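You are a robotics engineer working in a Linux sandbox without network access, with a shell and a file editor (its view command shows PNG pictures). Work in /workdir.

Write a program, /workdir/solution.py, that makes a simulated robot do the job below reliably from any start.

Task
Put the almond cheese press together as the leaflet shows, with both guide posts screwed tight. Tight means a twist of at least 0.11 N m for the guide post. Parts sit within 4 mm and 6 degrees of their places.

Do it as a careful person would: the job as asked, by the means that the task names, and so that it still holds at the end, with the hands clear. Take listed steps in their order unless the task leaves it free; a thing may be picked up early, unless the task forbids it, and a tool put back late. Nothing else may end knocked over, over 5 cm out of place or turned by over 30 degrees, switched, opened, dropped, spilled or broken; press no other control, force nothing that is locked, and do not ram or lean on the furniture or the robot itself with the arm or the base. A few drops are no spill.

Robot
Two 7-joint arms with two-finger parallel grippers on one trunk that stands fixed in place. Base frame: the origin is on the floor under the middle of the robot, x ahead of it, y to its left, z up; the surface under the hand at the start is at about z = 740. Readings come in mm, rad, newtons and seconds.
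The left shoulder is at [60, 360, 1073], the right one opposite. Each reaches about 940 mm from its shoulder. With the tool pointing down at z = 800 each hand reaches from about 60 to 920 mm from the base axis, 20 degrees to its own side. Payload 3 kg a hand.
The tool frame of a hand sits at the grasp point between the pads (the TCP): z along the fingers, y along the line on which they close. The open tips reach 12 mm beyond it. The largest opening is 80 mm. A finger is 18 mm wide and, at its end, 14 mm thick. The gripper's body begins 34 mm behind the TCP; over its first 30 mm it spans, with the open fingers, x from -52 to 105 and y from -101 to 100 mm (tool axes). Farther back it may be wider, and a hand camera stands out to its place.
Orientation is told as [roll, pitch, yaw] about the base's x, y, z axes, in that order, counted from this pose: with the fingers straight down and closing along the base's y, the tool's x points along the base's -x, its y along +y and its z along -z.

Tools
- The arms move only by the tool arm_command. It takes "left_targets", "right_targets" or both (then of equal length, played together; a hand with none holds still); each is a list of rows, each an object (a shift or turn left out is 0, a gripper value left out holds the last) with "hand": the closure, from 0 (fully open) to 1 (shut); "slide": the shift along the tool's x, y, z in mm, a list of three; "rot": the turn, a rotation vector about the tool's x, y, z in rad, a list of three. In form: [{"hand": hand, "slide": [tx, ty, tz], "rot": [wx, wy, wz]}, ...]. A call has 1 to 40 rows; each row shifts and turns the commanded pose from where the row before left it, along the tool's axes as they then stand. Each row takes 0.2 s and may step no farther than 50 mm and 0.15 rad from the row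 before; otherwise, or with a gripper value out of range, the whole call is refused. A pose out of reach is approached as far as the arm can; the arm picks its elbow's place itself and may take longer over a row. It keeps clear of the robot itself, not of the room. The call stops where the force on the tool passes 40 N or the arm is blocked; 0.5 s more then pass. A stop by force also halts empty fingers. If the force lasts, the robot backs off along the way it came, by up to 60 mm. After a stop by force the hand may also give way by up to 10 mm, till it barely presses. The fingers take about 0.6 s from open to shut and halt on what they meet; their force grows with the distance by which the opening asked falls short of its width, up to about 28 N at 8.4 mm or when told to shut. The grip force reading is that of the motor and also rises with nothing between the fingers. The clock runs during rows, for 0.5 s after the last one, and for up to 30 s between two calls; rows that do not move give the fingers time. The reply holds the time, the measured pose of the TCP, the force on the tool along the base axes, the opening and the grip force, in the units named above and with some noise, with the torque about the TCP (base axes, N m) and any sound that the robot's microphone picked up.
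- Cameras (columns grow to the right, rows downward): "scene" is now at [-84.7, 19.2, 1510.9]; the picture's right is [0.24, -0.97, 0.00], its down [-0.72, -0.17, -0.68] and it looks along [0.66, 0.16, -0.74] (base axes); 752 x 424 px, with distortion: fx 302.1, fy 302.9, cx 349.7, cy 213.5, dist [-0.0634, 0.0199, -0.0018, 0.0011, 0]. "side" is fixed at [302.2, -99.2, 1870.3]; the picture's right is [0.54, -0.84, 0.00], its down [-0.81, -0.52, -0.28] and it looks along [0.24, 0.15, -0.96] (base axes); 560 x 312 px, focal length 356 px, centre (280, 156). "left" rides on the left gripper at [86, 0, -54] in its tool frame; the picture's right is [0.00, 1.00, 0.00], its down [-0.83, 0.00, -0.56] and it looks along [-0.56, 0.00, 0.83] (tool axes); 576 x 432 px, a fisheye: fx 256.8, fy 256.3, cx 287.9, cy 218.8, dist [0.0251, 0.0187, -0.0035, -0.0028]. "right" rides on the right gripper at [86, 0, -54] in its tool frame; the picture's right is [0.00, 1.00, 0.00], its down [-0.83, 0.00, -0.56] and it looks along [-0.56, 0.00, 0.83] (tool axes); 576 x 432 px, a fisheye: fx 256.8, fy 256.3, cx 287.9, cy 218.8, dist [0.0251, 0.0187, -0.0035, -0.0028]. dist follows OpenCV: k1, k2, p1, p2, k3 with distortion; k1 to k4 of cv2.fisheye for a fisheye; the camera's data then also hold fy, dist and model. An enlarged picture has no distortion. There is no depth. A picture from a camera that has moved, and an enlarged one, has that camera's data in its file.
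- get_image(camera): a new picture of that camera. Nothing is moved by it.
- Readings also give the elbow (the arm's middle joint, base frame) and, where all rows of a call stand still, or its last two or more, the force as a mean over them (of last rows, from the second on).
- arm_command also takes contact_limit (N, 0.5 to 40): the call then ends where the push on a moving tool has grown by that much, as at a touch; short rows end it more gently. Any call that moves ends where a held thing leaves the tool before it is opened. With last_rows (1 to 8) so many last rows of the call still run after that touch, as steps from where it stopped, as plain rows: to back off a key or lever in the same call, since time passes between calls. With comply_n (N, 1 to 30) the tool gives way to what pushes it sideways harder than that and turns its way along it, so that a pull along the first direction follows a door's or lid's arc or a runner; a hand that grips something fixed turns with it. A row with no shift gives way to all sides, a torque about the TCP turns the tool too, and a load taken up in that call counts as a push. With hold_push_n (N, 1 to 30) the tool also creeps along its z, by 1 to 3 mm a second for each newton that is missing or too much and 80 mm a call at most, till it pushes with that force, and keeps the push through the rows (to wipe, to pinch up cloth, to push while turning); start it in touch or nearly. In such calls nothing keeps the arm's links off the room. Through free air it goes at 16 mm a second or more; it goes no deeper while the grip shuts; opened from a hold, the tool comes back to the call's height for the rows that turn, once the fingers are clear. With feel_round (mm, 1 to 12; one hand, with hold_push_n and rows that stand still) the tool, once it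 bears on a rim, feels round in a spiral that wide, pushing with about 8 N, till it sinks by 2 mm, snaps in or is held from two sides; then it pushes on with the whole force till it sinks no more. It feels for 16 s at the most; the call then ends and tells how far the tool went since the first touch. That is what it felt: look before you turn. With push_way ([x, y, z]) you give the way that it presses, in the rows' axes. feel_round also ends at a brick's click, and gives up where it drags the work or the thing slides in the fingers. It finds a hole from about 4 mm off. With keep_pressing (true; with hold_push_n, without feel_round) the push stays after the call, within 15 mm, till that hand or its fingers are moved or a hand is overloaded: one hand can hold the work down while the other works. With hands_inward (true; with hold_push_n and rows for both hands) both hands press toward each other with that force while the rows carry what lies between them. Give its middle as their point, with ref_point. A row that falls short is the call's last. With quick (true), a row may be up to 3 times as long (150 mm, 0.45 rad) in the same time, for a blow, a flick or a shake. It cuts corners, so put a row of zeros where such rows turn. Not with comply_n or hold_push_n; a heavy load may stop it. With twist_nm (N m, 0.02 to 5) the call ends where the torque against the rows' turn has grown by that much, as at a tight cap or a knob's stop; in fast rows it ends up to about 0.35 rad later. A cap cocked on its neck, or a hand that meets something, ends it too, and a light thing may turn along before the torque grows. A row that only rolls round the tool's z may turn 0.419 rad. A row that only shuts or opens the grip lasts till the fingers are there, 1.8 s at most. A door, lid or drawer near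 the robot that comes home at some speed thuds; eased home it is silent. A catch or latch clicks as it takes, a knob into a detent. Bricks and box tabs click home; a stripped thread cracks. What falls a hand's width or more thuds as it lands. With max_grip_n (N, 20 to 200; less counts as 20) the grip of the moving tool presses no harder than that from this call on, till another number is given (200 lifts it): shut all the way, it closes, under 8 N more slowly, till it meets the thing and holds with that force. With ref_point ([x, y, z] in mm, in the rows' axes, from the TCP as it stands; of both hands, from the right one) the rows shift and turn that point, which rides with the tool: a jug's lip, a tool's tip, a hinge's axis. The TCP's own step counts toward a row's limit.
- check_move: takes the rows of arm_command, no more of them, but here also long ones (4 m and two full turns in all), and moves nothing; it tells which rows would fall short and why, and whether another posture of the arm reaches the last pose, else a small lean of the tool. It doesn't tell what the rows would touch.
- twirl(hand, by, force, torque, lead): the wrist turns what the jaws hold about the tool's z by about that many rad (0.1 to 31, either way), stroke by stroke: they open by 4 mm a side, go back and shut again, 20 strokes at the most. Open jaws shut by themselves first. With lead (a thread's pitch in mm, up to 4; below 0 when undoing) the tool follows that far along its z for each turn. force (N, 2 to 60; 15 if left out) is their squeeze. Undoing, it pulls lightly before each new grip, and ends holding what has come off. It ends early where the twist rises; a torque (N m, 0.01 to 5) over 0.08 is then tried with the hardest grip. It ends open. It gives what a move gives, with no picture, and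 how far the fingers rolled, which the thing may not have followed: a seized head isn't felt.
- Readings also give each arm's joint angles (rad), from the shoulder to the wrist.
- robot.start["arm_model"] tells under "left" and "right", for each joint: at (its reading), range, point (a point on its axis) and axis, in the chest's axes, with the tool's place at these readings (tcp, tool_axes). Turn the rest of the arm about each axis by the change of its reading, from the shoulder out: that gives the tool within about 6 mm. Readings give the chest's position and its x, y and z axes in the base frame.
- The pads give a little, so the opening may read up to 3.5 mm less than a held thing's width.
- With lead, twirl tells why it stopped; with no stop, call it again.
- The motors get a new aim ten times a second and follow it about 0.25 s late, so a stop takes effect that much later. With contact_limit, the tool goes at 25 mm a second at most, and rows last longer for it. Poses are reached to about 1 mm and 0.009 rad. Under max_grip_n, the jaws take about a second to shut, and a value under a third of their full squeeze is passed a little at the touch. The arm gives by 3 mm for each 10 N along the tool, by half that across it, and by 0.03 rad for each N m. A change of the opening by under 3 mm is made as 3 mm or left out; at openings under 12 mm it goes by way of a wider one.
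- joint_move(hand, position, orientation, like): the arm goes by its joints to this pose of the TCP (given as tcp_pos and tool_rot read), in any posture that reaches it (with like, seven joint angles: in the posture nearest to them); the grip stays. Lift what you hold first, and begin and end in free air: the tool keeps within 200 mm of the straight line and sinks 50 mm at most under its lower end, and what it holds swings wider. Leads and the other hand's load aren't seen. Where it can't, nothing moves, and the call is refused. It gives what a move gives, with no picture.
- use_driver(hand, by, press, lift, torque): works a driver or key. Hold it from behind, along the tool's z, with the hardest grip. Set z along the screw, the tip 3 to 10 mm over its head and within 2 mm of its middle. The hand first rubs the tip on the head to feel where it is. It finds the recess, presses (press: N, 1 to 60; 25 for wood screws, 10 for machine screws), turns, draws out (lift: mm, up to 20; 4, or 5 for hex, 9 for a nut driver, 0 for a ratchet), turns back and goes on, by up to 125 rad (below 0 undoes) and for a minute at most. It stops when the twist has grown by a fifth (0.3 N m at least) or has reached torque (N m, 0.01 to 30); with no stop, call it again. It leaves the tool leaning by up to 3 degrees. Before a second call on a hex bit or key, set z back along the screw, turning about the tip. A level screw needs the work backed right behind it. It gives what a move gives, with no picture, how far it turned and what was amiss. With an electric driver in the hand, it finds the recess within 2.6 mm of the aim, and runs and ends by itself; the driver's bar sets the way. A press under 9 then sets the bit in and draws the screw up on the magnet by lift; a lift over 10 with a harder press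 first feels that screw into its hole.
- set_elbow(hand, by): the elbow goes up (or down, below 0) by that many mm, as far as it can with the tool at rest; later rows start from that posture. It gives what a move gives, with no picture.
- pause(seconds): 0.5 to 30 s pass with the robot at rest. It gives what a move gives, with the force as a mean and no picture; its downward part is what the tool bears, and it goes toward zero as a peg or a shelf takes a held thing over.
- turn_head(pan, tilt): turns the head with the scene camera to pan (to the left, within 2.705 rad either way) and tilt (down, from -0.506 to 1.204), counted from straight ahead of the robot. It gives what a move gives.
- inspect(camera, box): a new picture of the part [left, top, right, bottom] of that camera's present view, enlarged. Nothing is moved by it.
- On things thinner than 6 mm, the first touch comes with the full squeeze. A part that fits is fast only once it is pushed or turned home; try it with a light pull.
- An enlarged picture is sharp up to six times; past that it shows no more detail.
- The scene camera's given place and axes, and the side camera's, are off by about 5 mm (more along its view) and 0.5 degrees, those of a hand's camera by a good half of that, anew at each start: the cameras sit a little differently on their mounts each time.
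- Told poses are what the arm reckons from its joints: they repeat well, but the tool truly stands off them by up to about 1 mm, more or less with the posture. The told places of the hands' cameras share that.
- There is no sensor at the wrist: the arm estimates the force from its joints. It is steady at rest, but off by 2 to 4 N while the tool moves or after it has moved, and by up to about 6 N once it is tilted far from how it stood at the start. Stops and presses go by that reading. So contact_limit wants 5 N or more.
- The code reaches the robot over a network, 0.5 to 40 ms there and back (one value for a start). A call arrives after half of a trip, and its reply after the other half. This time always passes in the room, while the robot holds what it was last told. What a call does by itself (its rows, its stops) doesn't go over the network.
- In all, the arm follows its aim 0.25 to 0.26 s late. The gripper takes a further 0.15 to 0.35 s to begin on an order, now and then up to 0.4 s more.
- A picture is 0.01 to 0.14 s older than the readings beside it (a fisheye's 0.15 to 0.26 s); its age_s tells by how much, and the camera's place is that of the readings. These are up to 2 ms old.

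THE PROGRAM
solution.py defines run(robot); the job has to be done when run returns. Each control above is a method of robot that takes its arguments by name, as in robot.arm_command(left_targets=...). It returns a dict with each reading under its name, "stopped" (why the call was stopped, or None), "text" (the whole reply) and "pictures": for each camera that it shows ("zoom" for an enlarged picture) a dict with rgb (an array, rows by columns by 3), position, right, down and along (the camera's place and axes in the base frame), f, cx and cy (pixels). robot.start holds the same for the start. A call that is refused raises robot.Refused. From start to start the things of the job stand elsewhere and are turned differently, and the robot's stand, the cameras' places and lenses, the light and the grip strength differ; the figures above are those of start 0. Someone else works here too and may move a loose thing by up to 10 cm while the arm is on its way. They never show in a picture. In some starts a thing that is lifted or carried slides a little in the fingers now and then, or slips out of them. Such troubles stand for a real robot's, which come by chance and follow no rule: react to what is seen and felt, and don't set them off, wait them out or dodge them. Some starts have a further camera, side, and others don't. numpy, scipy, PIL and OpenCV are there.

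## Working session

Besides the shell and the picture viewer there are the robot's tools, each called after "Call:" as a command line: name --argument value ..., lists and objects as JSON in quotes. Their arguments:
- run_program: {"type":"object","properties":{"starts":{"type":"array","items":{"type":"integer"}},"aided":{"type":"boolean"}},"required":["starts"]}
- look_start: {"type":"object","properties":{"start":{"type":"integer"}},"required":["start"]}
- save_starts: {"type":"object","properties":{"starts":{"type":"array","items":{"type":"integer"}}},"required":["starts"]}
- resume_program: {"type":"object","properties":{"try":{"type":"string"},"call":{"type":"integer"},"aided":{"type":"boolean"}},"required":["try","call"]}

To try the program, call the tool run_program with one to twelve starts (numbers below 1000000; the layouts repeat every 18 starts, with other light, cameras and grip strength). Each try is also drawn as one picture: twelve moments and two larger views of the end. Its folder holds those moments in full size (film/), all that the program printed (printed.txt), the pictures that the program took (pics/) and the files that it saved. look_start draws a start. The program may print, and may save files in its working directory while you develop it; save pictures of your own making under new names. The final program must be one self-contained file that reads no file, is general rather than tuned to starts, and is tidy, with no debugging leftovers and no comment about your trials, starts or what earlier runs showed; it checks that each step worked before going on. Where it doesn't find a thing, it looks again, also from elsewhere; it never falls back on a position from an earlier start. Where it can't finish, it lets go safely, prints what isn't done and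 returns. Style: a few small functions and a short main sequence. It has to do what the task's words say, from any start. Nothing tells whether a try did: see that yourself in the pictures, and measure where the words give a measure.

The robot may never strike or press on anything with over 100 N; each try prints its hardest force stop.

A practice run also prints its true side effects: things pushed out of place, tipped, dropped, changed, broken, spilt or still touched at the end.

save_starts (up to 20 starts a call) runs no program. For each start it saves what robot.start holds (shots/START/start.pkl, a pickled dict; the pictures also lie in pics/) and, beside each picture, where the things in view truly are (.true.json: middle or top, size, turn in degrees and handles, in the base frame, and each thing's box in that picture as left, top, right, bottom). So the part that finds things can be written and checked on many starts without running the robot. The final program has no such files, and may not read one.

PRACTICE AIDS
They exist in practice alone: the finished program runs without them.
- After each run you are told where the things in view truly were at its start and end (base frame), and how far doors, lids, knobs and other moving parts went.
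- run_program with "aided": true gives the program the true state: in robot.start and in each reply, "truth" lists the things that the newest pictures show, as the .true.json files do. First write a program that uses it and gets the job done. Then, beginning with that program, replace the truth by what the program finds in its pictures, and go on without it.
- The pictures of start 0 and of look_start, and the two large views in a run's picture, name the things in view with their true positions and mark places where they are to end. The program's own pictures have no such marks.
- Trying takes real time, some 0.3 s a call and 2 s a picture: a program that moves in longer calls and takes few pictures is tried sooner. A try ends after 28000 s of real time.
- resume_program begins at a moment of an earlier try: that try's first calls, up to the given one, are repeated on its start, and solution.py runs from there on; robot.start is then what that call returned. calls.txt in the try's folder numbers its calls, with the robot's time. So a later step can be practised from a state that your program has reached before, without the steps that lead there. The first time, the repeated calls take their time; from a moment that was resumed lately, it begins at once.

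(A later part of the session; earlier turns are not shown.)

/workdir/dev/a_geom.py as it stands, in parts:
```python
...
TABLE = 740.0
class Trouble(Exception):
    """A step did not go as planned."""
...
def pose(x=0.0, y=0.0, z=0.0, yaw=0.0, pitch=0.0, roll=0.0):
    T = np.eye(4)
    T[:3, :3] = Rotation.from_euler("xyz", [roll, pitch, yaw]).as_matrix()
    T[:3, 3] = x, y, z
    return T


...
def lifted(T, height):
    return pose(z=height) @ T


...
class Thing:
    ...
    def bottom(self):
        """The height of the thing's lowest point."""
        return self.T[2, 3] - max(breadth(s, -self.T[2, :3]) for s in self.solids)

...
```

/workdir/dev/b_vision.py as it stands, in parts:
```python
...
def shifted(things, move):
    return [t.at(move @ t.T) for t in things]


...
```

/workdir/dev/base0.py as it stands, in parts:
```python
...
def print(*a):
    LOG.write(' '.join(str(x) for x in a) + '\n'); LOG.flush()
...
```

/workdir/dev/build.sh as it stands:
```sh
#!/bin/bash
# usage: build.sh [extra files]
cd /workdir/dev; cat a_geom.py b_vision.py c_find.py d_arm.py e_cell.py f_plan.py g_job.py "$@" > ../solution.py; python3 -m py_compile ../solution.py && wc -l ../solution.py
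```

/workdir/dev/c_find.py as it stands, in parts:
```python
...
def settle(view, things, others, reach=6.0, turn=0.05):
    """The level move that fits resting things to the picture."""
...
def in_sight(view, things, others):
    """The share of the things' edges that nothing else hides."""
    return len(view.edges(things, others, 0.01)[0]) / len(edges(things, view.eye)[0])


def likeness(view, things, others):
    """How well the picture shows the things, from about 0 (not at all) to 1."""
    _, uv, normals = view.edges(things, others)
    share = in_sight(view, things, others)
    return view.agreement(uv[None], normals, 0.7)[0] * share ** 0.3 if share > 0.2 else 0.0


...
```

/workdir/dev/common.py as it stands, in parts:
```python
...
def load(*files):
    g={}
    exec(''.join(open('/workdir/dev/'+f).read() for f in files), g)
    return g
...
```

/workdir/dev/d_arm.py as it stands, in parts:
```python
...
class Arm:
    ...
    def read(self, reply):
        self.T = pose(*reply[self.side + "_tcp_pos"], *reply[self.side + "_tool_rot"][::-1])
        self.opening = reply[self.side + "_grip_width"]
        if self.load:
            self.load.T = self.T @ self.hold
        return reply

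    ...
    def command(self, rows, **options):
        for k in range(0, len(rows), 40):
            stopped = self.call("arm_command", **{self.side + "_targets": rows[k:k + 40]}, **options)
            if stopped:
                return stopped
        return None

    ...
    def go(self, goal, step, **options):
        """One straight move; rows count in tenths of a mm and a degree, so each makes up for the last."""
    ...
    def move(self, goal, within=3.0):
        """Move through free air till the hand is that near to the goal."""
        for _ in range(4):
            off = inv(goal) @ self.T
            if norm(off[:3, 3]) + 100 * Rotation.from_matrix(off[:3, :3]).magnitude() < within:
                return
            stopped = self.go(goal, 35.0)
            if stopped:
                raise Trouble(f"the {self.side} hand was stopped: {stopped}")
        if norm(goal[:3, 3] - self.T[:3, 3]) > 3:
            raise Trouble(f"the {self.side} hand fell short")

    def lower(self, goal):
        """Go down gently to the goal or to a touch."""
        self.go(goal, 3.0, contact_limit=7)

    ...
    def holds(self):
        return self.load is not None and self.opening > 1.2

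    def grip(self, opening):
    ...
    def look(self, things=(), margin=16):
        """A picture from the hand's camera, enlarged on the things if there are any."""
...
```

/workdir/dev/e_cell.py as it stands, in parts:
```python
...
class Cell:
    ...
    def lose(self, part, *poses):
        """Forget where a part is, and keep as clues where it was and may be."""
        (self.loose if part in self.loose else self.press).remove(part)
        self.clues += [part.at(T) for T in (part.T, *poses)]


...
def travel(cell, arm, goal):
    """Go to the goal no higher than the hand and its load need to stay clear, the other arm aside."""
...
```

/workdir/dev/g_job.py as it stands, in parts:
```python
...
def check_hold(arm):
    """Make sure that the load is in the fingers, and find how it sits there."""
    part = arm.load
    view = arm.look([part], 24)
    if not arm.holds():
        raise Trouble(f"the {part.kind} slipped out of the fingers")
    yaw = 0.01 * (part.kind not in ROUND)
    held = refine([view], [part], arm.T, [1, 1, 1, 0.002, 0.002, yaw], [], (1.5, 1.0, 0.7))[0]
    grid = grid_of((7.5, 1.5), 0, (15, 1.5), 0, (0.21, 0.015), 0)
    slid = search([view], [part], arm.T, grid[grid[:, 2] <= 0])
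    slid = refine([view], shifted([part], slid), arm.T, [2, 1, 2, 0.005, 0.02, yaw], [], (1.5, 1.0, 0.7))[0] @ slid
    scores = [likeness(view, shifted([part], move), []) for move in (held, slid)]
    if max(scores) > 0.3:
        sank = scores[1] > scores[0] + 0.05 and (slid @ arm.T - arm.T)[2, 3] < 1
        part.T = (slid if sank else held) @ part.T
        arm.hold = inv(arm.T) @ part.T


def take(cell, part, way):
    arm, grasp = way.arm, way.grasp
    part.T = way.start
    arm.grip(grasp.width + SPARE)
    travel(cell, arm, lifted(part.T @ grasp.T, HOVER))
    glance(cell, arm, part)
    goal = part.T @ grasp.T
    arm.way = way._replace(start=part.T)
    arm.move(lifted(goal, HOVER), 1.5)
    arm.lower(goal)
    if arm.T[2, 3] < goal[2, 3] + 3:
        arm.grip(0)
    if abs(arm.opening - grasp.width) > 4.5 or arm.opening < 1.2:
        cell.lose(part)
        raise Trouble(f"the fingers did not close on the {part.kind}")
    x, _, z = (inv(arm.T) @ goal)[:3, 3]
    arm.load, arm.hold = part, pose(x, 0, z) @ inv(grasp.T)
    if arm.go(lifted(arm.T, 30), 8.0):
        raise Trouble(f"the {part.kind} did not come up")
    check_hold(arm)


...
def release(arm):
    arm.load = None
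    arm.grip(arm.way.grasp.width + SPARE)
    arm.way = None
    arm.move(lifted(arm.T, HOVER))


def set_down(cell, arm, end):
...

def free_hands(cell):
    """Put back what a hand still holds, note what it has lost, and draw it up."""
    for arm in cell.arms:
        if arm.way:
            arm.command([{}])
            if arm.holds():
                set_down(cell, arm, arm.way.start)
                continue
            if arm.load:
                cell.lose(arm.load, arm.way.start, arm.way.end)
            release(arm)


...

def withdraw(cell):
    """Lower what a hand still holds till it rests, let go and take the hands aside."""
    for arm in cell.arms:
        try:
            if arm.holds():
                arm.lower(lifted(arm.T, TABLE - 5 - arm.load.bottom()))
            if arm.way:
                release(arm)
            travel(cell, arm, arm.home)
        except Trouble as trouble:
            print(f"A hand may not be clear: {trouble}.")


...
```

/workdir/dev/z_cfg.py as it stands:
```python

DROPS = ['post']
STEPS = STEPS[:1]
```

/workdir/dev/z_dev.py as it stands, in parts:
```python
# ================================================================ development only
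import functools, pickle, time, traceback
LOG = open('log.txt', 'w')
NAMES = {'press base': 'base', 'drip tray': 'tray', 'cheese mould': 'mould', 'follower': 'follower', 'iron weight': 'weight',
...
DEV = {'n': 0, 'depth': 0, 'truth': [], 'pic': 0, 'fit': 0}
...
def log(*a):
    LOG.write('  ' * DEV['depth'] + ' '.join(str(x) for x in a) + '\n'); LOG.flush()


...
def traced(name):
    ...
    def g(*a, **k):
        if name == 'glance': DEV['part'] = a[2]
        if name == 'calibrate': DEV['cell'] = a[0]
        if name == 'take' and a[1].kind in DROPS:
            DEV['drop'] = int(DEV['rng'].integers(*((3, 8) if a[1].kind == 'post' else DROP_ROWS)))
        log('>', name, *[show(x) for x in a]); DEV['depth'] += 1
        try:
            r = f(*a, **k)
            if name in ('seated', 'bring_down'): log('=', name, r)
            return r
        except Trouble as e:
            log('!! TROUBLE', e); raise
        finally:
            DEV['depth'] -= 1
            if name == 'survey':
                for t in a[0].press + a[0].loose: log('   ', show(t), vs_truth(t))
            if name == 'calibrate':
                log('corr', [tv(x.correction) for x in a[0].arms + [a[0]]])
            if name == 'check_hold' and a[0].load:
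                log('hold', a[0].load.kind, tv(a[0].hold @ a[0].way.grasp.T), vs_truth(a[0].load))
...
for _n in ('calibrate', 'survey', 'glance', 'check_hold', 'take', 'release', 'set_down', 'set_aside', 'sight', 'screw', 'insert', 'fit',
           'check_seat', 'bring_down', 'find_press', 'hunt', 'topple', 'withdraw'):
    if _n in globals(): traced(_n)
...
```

```bash
cd /workdir/runs; for d in 011_* 012_* 013_* 010_*; do echo "== $d"; grep -v "get_image\|inspect" $d/log.txt | sed 's/^ *//' | awk '/> screw/{s=1; print $3,$4} s&&/^fit.* base/{print "   base", $2,$3,$6, "T",$(NF-10),$(NF-9),$(NF-8),$(NF-5)} s&&/twirl/{ sub(/\{.*\}/,""); print "  ", substr($0,1,140)} s&&/fingers rolled/{print "     ", substr($0,6,60)} /> check_seat/{s=0}' ; done 2>&1 | cut -c1-150 | head -150
```

```text
== 011_start2
100 
   base base(695.2 91.7 1.620 T [696.0, 92.0] z[740.0, -87.0
   #113 t237 twirl l 0  [690.3, 191.5, 913.0] [-0.014, -0.002, 2.141] F [1.2, 0.9, -0.9] w 31.3 0.0 
      fingers rolled: 18.85 / strokes: 7
   #114 t273 twirl l 0  [690.2, 191.3, 912.3] [-0.01, 0.016, 2.941] F [-1.0, 0.2, 0.0] w 31.3 0.0 the twist at the wrist rose to the torque ask
      fingers rolled: 5.637 / strokes: 4 / stopped: the twist at t
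   base base(695.9 90.7 1.625 T [696.0, 92.0] z[740.0, -87.0
   base base(695.8 91.6 1.621 T [696.0, 92.0] z[740.0, -87.0
   base base(696.4 91.4 1.622 T 92.0] z[740.0, 779.0] tilt
-100 
   base base(695.6 91.4 1.621 T [696.0, 91.0] z[740.0, -87.0
   #161 t386 twirl l 0  [700.8, -9.2, 913.1] [-0.005, 0.01, 2.047] F [0.9, -0.8, -0.9] w 31.3 0.0 
      fingers rolled: 18.675 / strokes: 7
   #162 t430 twirl l 0  [700.6, -9.4, 913.5] [0.005, -0.004, -1.274] F [-0.2, 0.0, -1.2] w 31.3 0.2 the twist at the wrist rose to the torque a
      fingers rolled: 6.37 / strokes: 5 / stopped: the twist at th
   base base(695.5 90.2 1.621 T [696.0, 90.0] z[740.0, -87.0
   base base(695.9 88.1 1.619 T [696.0, 90.0] z[740.0, -87.0
   base base(696.0 88.1 1.620 T [696.0, 90.0] z[740.0, -87.0
   base base(695.3 88.9 1.619 T [696.0, 90.0] z[740.0, -87.0
   base base(696.7 90.0 1.624 T [696.0, 90.0] z[740.0, -87.0
   base base(695.4 88.9 1.618 T [696.0, 90.0] z[740.0, -87.0
   base base(696.6 90.2 1.622 T [696.0, 90.0] z[740.0, -87.0
   base base(695.6 90.2 1.621 T [696.0, 90.0] z[740.0, -87.0
   base base(695.7 91.8 1.624 T [696.0, 90.0] z[740.0, -87.0
   base base(696.2 92.0 1.621 T [696.0, 90.0] z[740.0, -87.0
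   base base(695.4 90.5 1.624 T [696.0, 90.0] z[740.0, -87.0
== 011_start3
100 
   base base(661.5 58.9 1.610 T 57.0] z[740.0, 779.0] tilt
   #146 t269 twirl l 0  [656.7, 158.0, 910.7] [-0.002, -0.007, 2.131] F [-0.4, 0.3, 0.4] w 31.2 0.1 
      fingers rolled: 18.85 / strokes: 7
   #147 t305 twirl l 0  [656.1, 157.7, 910.1] [-0.002, 0.005, 2.991] F [-0.5, -0.1, 0.9] w 31.2 0.0 the twist at the wrist rose to the torque a
      fingers rolled: 5.69 / strokes: 4 / stopped: the twist at th
   base base(661.3 57.4 1.632 T [663.0, 58.0] z[740.0, -86.0
   base base(663.3 59.8 1.633 T [663.0, 58.0] z[740.0, -86.0
   base base(663.8 59.4 1.634 T [663.0, 58.0] z[740.0, -86.0
-100 
   base base(661.6 57.3 1.637 T [663.0, 57.0] z[740.0, -86.0
   #193 t425 twirl r 0  [669.1, -42.0, 910.7] [-0.011, 0.007, -1.6] F [0.2, -0.8, 0.3] w 31.7 0.2 
      fingers rolled: 18.675 / strokes: 7
   #194 t468 twirl r 0  [667.5, -43.7, 909.3] [0.003, 0.009, 1.143] F [1.9, -1.4, -1.1] w 31.4 0.1 the twist at the wrist rose to the torque as
      fingers rolled: 6.353 / strokes: 5 / stopped: the twist at t
   base base(660.6 56.1 1.630 T [662.0, 56.0] z[740.0, -87.0
   base base(661.5 57.3 1.621 T [662.0, 56.0] z[740.0, -87.0
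   base base(661.7 57.1 1.622 T [662.0, 56.0] z[740.0, -87.0
   base base(660.5 58.2 1.619 T 56.0] z[740.0, 779.0] tilt
   base base(660.2 56.7 1.630 T [662.0, 56.0] z[740.0, -87.0
   base base(660.3 58.0 1.620 T [662.0, 56.0] z[740.0, -87.0
   base base(660.6 56.4 1.631 T [662.0, 56.0] z[740.0, -87.0
   base base(660.3 56.2 1.630 T 56.0] z[740.0, 779.0] tilt
   base base(660.2 57.1 1.625 T [662.0, 56.0] z[740.0, -87.0
   base base(660.6 56.3 1.628 T 56.0] z[740.0, 779.0] tilt
   base base(660.7 56.2 1.629 T [662.0, 56.0] z[740.0, -87.0
== 011_start4
100 
   base base(665.2 175.2 1.485 T [666.0, 174.0] z[740.0, -95.0
   #110 t231 twirl l 0  [674.0, 274.7, 910.3] [-0.003, -0.014, 2.262] F [-3.0, -0.9, -0.6] w 31.4 0.1 
      fingers rolled: 18.85 / strokes: 7
   #111 t275 twirl l 0  [673.4, 274.2, 909.6] [-0.003, 0.0, -2.904] F [0.0, -0.9, 0.2] w 31.4 0.1 the twist at the wrist rose to the torque ask
      fingers rolled: 5.445 / strokes: 5 / stopped: the twist at t
   base base(664.4 177.0 1.456 T [665.0, 176.0] z[740.0, -97.0
   base base(663.5 176.0 1.457 T [665.0, 176.0] z[740.0, -97.0
   base base(663.9 175.8 1.458 T [665.0, 176.0] z[740.0, -97.0
-100 
   base base(663.9 174.4 1.449 T [664.0, 175.0] z[740.0, -97.0
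   #160 t401 twirl r 0  [650.7, 74.4, 910.8] [0.009, 0.007, -1.182] F [-0.2, 0.1, 1.8] w 31.4 0.0 
      fingers rolled: 18.326 / strokes: 7
   #161 t445 twirl r 0  [650.9, 73.9, 909.2] [-0.003, -0.009, 1.456] F [-0.1, -0.3, -0.5] w 31.4 0.1 the twist at the wrist rose to the torque 
      fingers rolled: 6.353 / strokes: 5 / stopped: the twist at t
   base base(663.3 173.2 1.437 T 174.0] z[740.0, 779.0] tilt
   base base(662.9 174.7 1.445 T [663.0, 174.0] z[740.0, -97.0
   base base(663.0 174.4 1.445 T [663.0, 174.0] z[740.0, -97.0
   base base(662.3 174.5 1.442 T [663.0, 174.0] z[740.0, -97.0
   base base(662.8 175.0 1.442 T 174.0] z[740.0, 779.0] tilt
   base base(662.3 174.7 1.444 T [663.0, 174.0] z[740.0, -97.0
   base base(662.3 173.7 1.439 T [663.0, 174.0] z[740.0, -97.0
   base base(662.3 174.1 1.444 T [663.0, 174.0] z[740.0, -97.0
   base base(663.3 173.9 1.439 T 174.0] z[740.0, 779.0] tilt
   base base(663.0 173.0 1.438 T [663.0, 174.0] z[740.0, -97.0
   base base(662.8 174.9 1.445 T [663.0, 174.0] z[740.0, -97.0
== 011_start5
100 
   base base(649.0 37.2 1.610 T [649.0, 36.0] z[740.0, -88.0
   #145 t275 twirl l 0  [645.4, 136.3, 910.3] [0.002, -0.003, 2.56] F [-1.2, 0.3, 1.1] w 31.4 0.1 
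      fingers rolled: 18.151 / strokes: 7
   #146 t326 twirl l 0  [645.3, 136.3, 910.1] [0.0, -0.005, -1.334] F [-0.3, -0.9, 1.1] w 31.2 0.0 the twist at the wrist rose to the torque as
      fingers rolled: 6.877 / strokes: 6 / stopped: the twist at t
   base base(648.8 37.6 1.608 T [649.0, 36.0] z[740.0, -88.0
   base base(648.5 37.5 1.608 T [649.0, 36.0] z[740.0, -88.0
   base base(648.9 37.1 1.610 T [649.0, 36.0] z[740.0, -88.0
-100 
   base base(649.4 35.8 1.605 T 36.0] z[740.0, 779.0] tilt
   #191 t446 twirl r 0  [652.8, -63.9, 909.7] [0.003, -0.011, -1.108] F [1.6, -0.2, -0.3] w 31.6 0.0 
      fingers rolled: 18.151 / strokes: 7
   #192 t490 twirl r 0  [652.0, -63.6, 908.6] [-0.002, 0.002, 1.136] F [1.3, 0.5, -1.0] w 31.4 0.0 the twist at the wrist rose to the torque as
      fingers rolled: 7.051 / strokes: 5 / stopped: the twist at t
   base base(649.3 34.8 1.599 T 36.0] z[740.0, 779.0] tilt
   base base(649.4 36.5 1.598 T [649.0, 36.0] z[740.0, -89.0
   base base(649.7 36.4 1.598 T [649.0, 36.0] z[740.0, -89.0
   base base(649.4 36.5 1.598 T [649.0, 36.0] z[740.0, -89.0
   base base(649.2 35.3 1.597 T 36.0] z[740.0, 779.0] tilt
   base base(649.2 36.3 1.597 T [649.0, 36.0] z[740.0, -89.0
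   base base(650.1 35.9 1.600 T 36.0] z[740.0, 779.0] tilt
   base base(650.0 35.9 1.599 T 36.0] z[740.0, 779.0] tilt
   base base(649.9 35.8 1.599 T 36.0] z[740.0, 779.0] tilt
   base base(649.3 36.4 1.598 T [649.0, 36.0] z[740.0, -89.0
   base base(650.3 36.6 1.600 T 36.0] z[740.0, 779.0] tilt
   base base(650.0 36.6 1.599 T [649.0, 36.0] z[740.0, -89.0
   base base(650.0 36.6 1.599 T [649.0, 36.0] z[740.0, -89.0
   base base(649.1 36.3 1.599 T [649.0, 36.0] z[740.0, -89.0
   base base(650.1 35.8 1.599 T 36.0] z[740.0, 779.0] tilt
   base base(650.2 35.9 1.599 T 36.0] z[740.0, 779.0] tilt
   base base(650.0 35.8 1.599 T 36.0] z[740.0, 779.0] tilt
   base base(649.1 36.5 1.597 T [649.0, 36.0] z[740.0, -89.0
   base base(650.3 36.1 1.599 T [649.0, 36.0] z[740.0, -89.0
   base base(650.1 36.1 1.599 T [649.0, 36.0] z[740.0, -89.0
   base base(650.1 36.1 1.599 T [649.0, 36.0] z[740.0, -89.0
   base base(649.2 36.3 1.598 T [649.0, 36.0] z[740.0, -89.0
   base base(650.2 36.1 1.598 T [649.0, 36.0] z[740.0, -89.0
   base base(649.9 36.1 1.599 T [649.0, 36.0] z[740.0, -89.0
   base base(649.9 36.0 1.599 T [649.0, 36.0] z[740.0, -89.0
   base base(649.5 36.3 1.599 T [649.0, 36.0] z[740.0, -89.0
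== 011_start6
100 
   base base(713.8 56.0 1.589 T [716.0, 55.0] z[740.0, -89.0
   #141 t251 twirl l 0  [711.9, 157.5, 908.7] [0.004, 0.009, 2.272] F [1.7, -0.5, 1.9] w 31.5 0.0 
      fingers rolled: 18.675 / strokes: 7
   #142 t293 twirl l 0  [711.6, 158.1, 907.1] [-0.001, -0.014, -0.965] F [-1.1, 1.7, 1.9] w 31.5 0.0 the twist at the wrist rose to the torque 
      fingers rolled: 6.353 / strokes: 5 / stopped: the twist at t
   base base(712.6 59.6 1.606 T [714.0, 58.0] z[740.0, -88.0
   base base(713.4 59.7 1.607 T [714.0, 58.0] z[740.0, -88.0
   base base(713.9 59.4 1.607 T [714.0, 58.0] z[740.0, -88.0
   base base(713.8 59.4 1.606 T [714.0, 58.0] z[740.0, -88.0
   base base(713.7 59.4 1.605 T [714.0, 58.0] z[740.0, -88.0
   base base(713.8 59.4 1.605 T 58.0] z[740.0, 779.0] tilt
   base base(712.8 59.6 1.607 T [714.0, 58.0] z[740.0, -88.0
   base base(713.3 59.3 1.608 T [714.0, 58.0] z[740.0, -88.0
-100 
   base base(713.7 57.2 1.610 T [714.0, 58.0] z[740.0, -88.0
   #239 t474 twirl r 0  [717.3, -42.5, 911.5] [0.009, -0.011, -1.456] F [0.0, 0.0, -0.5] w 31.1 0.1 
      fingers rolled: 18.5 / strokes: 7
   #240 t516 twirl r 0  [716.8, -42.9, 909.9] [-0.005, 0.0, 1.356] F [-0.1, -1.0, -1.7] w 31.1 0.0 the twist at the wrist rose to the torque as
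      fingers rolled: 6.353 / strokes: 5 / stopped: the twist at t
   base base(713.7 56.5 1.603 T [714.0, 57.0] z[740.0, -88.0
   base base(714.2 57.0 1.602 T 57.0] z[740.0, 779.0] tilt
   base base(714.1 57.1 1.603 T [714.0, 57.0] z[740.0, -88.0
   base base(714.0 56.6 1.604 T 57.0] z[740.0, 779.0] tilt
   base base(713.8 56.6 1.604 T [714.0, 57.0] z[740.0, -88.0
   base base(714.5 58.2 1.597 T 57.0] z[740.0, 779.0] tilt
```

```bash
cd /workdir/runs; grep -h "left the tool" 011_*/log.txt 012_*/log.txt 013_*/log.txt | grep -v "DEV DROP\|TEXT\|TROUBLE" | sed 's/^ *//' | cut -c1-170; echo; grep -H "^ *hold " 011_*/log.txt 012_*/log.txt 013_start1[035]/log.txt | sed 's/: */ /; s/\[/ /' | awk '($6<-2.5 || $6>2.5 || $4>2.5 || $4<-2.5 || $9>0.03|| $9<-0.03){print}' | cut -c1-170; echo; grep -hi "sound\|crack\|thud\|click" 011_*/log.txt 013_*/log.txt | sed 's/^ *//' | cut -c1-140 | sort | uniq -c | sort -rn | head; grep -h "= bring_down\|= seated" 01[123]_*/log.txt | awk '{printf "%s ", substr($3,1,4)}'
```

```text
#345 t691 arm_c l 4  [428.1, -139.1, 840.3] [0.002, 0.003, -1.833] F [0.1, 0.9, 0.5] w 0.0 26.0 stopped in row 4 (left hand): the held thing left the tool; the commanded 
#302 t597 arm_c r 1  [802.7, -227.1, 839.8] [0.0, 0.0, 1.047] F [0.6, -2.0, -2.7] w 0.0 21.3 stopped in row 1 (right hand): the held thing left the tool; the commanded po
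#554 t914 arm_c l 5  [443.1, 125.0, 921.0] [-0.002, -0.004, 0.15] F [-1.2, -3.7, 0.1] w 0.0 22.1 stopped in row 5 (left hand): the held thing left the tool; the commanded
#59 t114 arm_c l 14  [472.5, -100.9, 873.8] [-0.002, 0.003, -0.267] F [-1.6, 0.3, -0.8] w 0.0 34.1 stopped in row 14 (left hand): the held thing left the tool; the comman
#440 t821 arm_c l 6  [615.8, -19.4, 898.1] [0.002, 0.007, -2.356] F [-0.9, 0.3, -0.2] w 0.0 31.9 stopped in row 4 (left hand): the held thing left the tool; the commanded
#69 t126 arm_c l 3  [400.5, -77.0, 798.1] [-0.002, -0.15, -0.269] F [-1.0, 2.8, 2.6] w 0.0 19.0 stopped in row 3 (left hand): the held thing left the tool; the commanded 

011_start2/log.txt hold mould  -1.07 -0.45 2.68 | 0.0020 -0.0173 -0.0000] TRUE [723.0, -128.0] z[770.0, 825.0] yaw -141.0 tilt 0 err [-0.06  0.52]
011_start2/log.txt hold mould  -0.74 -0.48 3.02 | 0.0023 -0.0173 -0.0000] TRUE [700.0, 53.0] z[813.0, 869.0] yaw -138.0 tilt 1 err [0.03 0.23]
011_start2/log.txt hold mould  -0.78 -0.48 2.79 | 0.0026 -0.0173 -0.0000] TRUE [699.0, 53.0] z[811.0, 868.0] yaw -138.0 tilt 1 err [ 0.7  -0.21]
011_start6/log.txt hold mould  -1.08 0.28 2.76 | -0.0019 -0.0294 0.0000] TRUE [475.0, -114.0] z[770.0, 825.0] yaw -1.0 tilt 0 err [-0.17 -0.13]
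011_start6/log.txt hold mould  -1.04 -0.13 3.05 | -0.0024 -0.0294 0.0000] TRUE [716.0, 21.0] z[812.0, 868.0] yaw -14.0 tilt 1 err [-0.07 -1.  ]
011_start6/log.txt hold mould  -1.35 -0.25 2.51 | -0.0027 -0.0294 0.0000] TRUE [715.0, 21.0] z[811.0, 868.0] yaw -14.0 tilt 2 err [-0.17 -1.56]
011_start6/log.txt hold mould  -1.00 -0.23 2.56 | -0.0030 -0.0297 0.0000] TRUE [717.0, 21.0] z[811.0, 868.0] yaw -14.0 tilt 2 err [-0.93 -1.57]
012_start10/log.txt hold post  -2.18 0.73 -11.77 | -0.0017 0.0248 0.0001] TRUE [655.0, 263.0] z[791.0, 960.0] yaw -90.0 tilt 1 err [-3.87  8.56]
012_start10/log.txt hold post  -1.58 0.60 -11.99 | -0.0028 0.0245 0.0001] TRUE [656.0, 260.0] z[803.0, 972.0] yaw -90.0 tilt 0 err [-3.15  6.34]
012_start10/log.txt hold post  -1.02 0.48 -11.85 | -0.0040 0.0241 0.0001] TRUE [741.0, 379.0] z[793.0, 962.0] yaw -96.0 tilt 0 err [-2.15  5.13]
012_start10/log.txt hold post  -1.18 0.38 1.10 | -0.0051 -0.0389 0.0001] TRUE [741.0, 380.0] z[785.0, 954.0] yaw -97.0 tilt 0 err [-0.91  2.77]
012_start10/log.txt hold post  -1.63 0.48 1.60 | -0.0048 -0.0384 0.0001] TRUE [655.0, 265.0] z[803.0, 972.0] yaw -91.0 tilt 1 err [-1.2   4.66]
012_start13/log.txt hold post  4.45 0.25 0.43 | 0.0017 -0.2132 0.0014] TRUE [803.0, 313.0] z[802.0, 973.0] yaw -99.0 tilt 12 err [ 11.13 -21.68]
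013_start13/log.txt hold post  1.37 0.06 -6.51 | 0.0025 0.1141 0.0001] TRUE [746.0, 283.0] z[770.0, 939.0] yaw -92.0 tilt 1 err [ 8.11 13.99]
013_start13/log.txt hold post  0.56 0.20 -5.85 | 0.0037 0.1143 0.0002] TRUE [393.0, -208.0] z[773.0, 818.0] yaw -56.0 tilt 84 err [56.73 57.11]

0.93 -0.0 True True 0.64 True True 0.19 True 0.80 True 2.93 2.40 True 0.55 True 0.58 True -0.3 True -0.0 True 0.16 True 3.99 -0.5 True -0.1 -0.4 -0.0 True True -0.2 True True -0.3 True 0.26 True 0.85 True 0.17 True -0.0 True -0.4 True 0.29 True 0.58 True -1.4 True -1.2 -0.3 True True 0.14 True True 1.10 True 0.17 True 0.00 True -0.2 True -0.3 True -1.0 True 0.78 True -0.0 True -1.4 True -0.1 -0.0 -0.0 True True -0.4 True True -0.0 True 0.69 True 0.30 True -0.6 -0.8 -0.1 True True -0.3 -0.1 True True 0.56 True 0.80 True 2.98 2.73 2.96 2.74 3.47 3.04 2.88 2.98 1.03 True 0.14 True 0.65 True -1.0 True 0.41 True 0.70 True -1.4 True -0.1 -0.7 True True 0.02 True True 0.25 True 0.43 True 0.42 True -1.2 -0.2 True True -0.5 True True -0.7 True -0.4 True 0.05 True -0.2 True -0.5 True -1.3 True -0.0 True -0.3 True -0.8 -0.3 0.60 True True -0.3 True True -0.1 True 0.30 True -0.1 True 0.19 True -0.2 True -0.4 True -0.4 True -0.1 True -1.1 True -0.7 12.4 8.89 8.37 0.73 1.46 -1.1 12.7 13.2 13.8 20.6 -6.5 10.7 16.7 15.9 0.21 0.75 -0.2 0.19 -1.2 -6.2 0.28 0.11 -0.2 0.60 
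```

```bash
cd /workdir/dev; mkdir -p old3; cp [a-g]_*.py z_dev.py old3/; python3 - <<'EOF'
import re
def sub(f, a, b):
    s = open(f).read()
    assert s.count(a) == 1, (f, a, s.count(a))
    open(f, 'w').write(s.replace(a, b))

sub('d_arm.py', '''        self.opening = reply[self.side + "_grip_width"]
''', '''        self.opening, self.force = reply[self.side + "_grip_width"], norm(reply[self.side + "_contact_force"])
''')
sub('d_arm.py', '''            stopped = self.go(goal, 35.0)
            if stopped:
                raise Trouble(f"the {self.side} hand was stopped: {stopped}")
''', '''            stopped = self.go(goal, 35.0)
            if stopped or self.force > 18:
                raise Trouble(f"the {self.side} hand was stopped: {stopped or 'something is in the way'}")
''')
sub('d_arm.py', '''        return self.load is not None and self.opening > 1.2
''', '''        """Whether the fingers are as far apart as the grasp is wide."""
        return self.opening > 1.2 and abs(self.opening - self.way.grasp.width) < 4.5
''')
sub('g_job.py', '''    if abs(arm.opening - grasp.width) > 4.5 or arm.opening < 1.2:
''', '''    if not arm.holds():
''')
sub('g_job.py', '''def free_hands(cell):
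    """Put back what a hand still holds, note what it has lost, and draw it up."""
    for arm in cell.arms:
        if arm.way:
            arm.command([{}])
            if arm.holds():
                set_down(cell, arm, arm.way.start)
                continue
            if arm.load:
                cell.lose(arm.load, arm.way.start, arm.way.end)
            release(arm)
''', '''def let_go(cell, arm):
    """Lower whatever is still between the fingers till it rests, and draw the open hand up."""
    if arm.load:
        if arm.opening > 1.2:
            arm.lower(lifted(arm.T, TABLE - 5 - arm.load.bottom()))
        cell.lose(arm.load, arm.way.start, arm.way.end)
    release(arm)


def free_hands(cell):
    """Put back what a hand still holds, or else let it go where it is."""
    for arm in cell.arms:
        if arm.load:
            arm.command([{}])
            if arm.holds():
                with suppress(Trouble):
                    set_down(cell, arm, arm.way.start)
        if arm.way:
            let_go(cell, arm)
''')
sub('g_job.py', '''def withdraw(cell):
    """Lower what a hand still holds till it rests, let go and take the hands aside."""
    for arm in cell.arms:
        try:
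            if arm.holds():
                arm.lower(lifted(arm.T, TABLE - 5 - arm.load.bottom()))
            if arm.way:
                release(arm)
            travel(cell, arm, arm.home)
        except Trouble as trouble:
            print(f"A hand may not be clear: {trouble}.")
''', '''def withdraw(cell):
    """Free the hands and take them aside."""
    try:
        free_hands(cell)
        for arm in cell.arms:
            travel(cell, arm, arm.home)
    except Trouble as trouble:
        print(f"A hand may not be clear: {trouble}.")
''')
sub('z_dev.py', '''import functools, pickle, time, traceback
''', '''import functools, pickle, time, traceback, warnings
warnings.filterwarnings('ignore', message='Gimbal')
''')
sub('z_dev.py', '''        if name == 'calibrate': DEV['cell'] = a[0]
''', '''        if name == 'calibrate': DEV['cell'] = a[0]
        if name == 'bring_down' and [f.name for f in traceback.extract_stack()].count('insert'):
            c, v = DEV['cell'], a[0].look()
            m = settle(v, c.press, c.loose, 30, 0.15)
            log('LOADED', a[0].load.kind, 'shift', (m @ c.press[0].T - c.press[0].T)[:2, 3], 'like %.2f sight %.2f' % (likeness(v, shifted(c.press, m), c.loose), in_sight(v, c.press, c.loose)),
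                'off-like', np.array([likeness(v, shifted(c.press, settle(v, shifted(c.press, pose(*d)), c.loose, 6, 0.05) @ pose(*d)), c.loose) for d in ((40, 0), (0, 40), (-40, 0), (0, -40))]))
''')
sub('z_dev.py', "'hunt', 'topple', 'withdraw')", "'hunt', 'topple', 'withdraw', 'let_go')")
EOF
grep -n "holds()" *.py | grep -v "^z_\|^t_"; echo "" > z_cfg.py; ./build.sh z_dev.py z_cfg.py
```

```text
g_job.py:23:    if not arm.holds():
g_job.py:49:    if not arm.holds():
g_job.py:78:    if bring_down(arm, end, depth) > 5 or not arm.holds():
g_job.py:133:            if arm.holds():
g_job.py:230:        if -4 < part.T[2, 3] - end[2, 3] < 3 and arm.holds():
1490 ../solution.py
```

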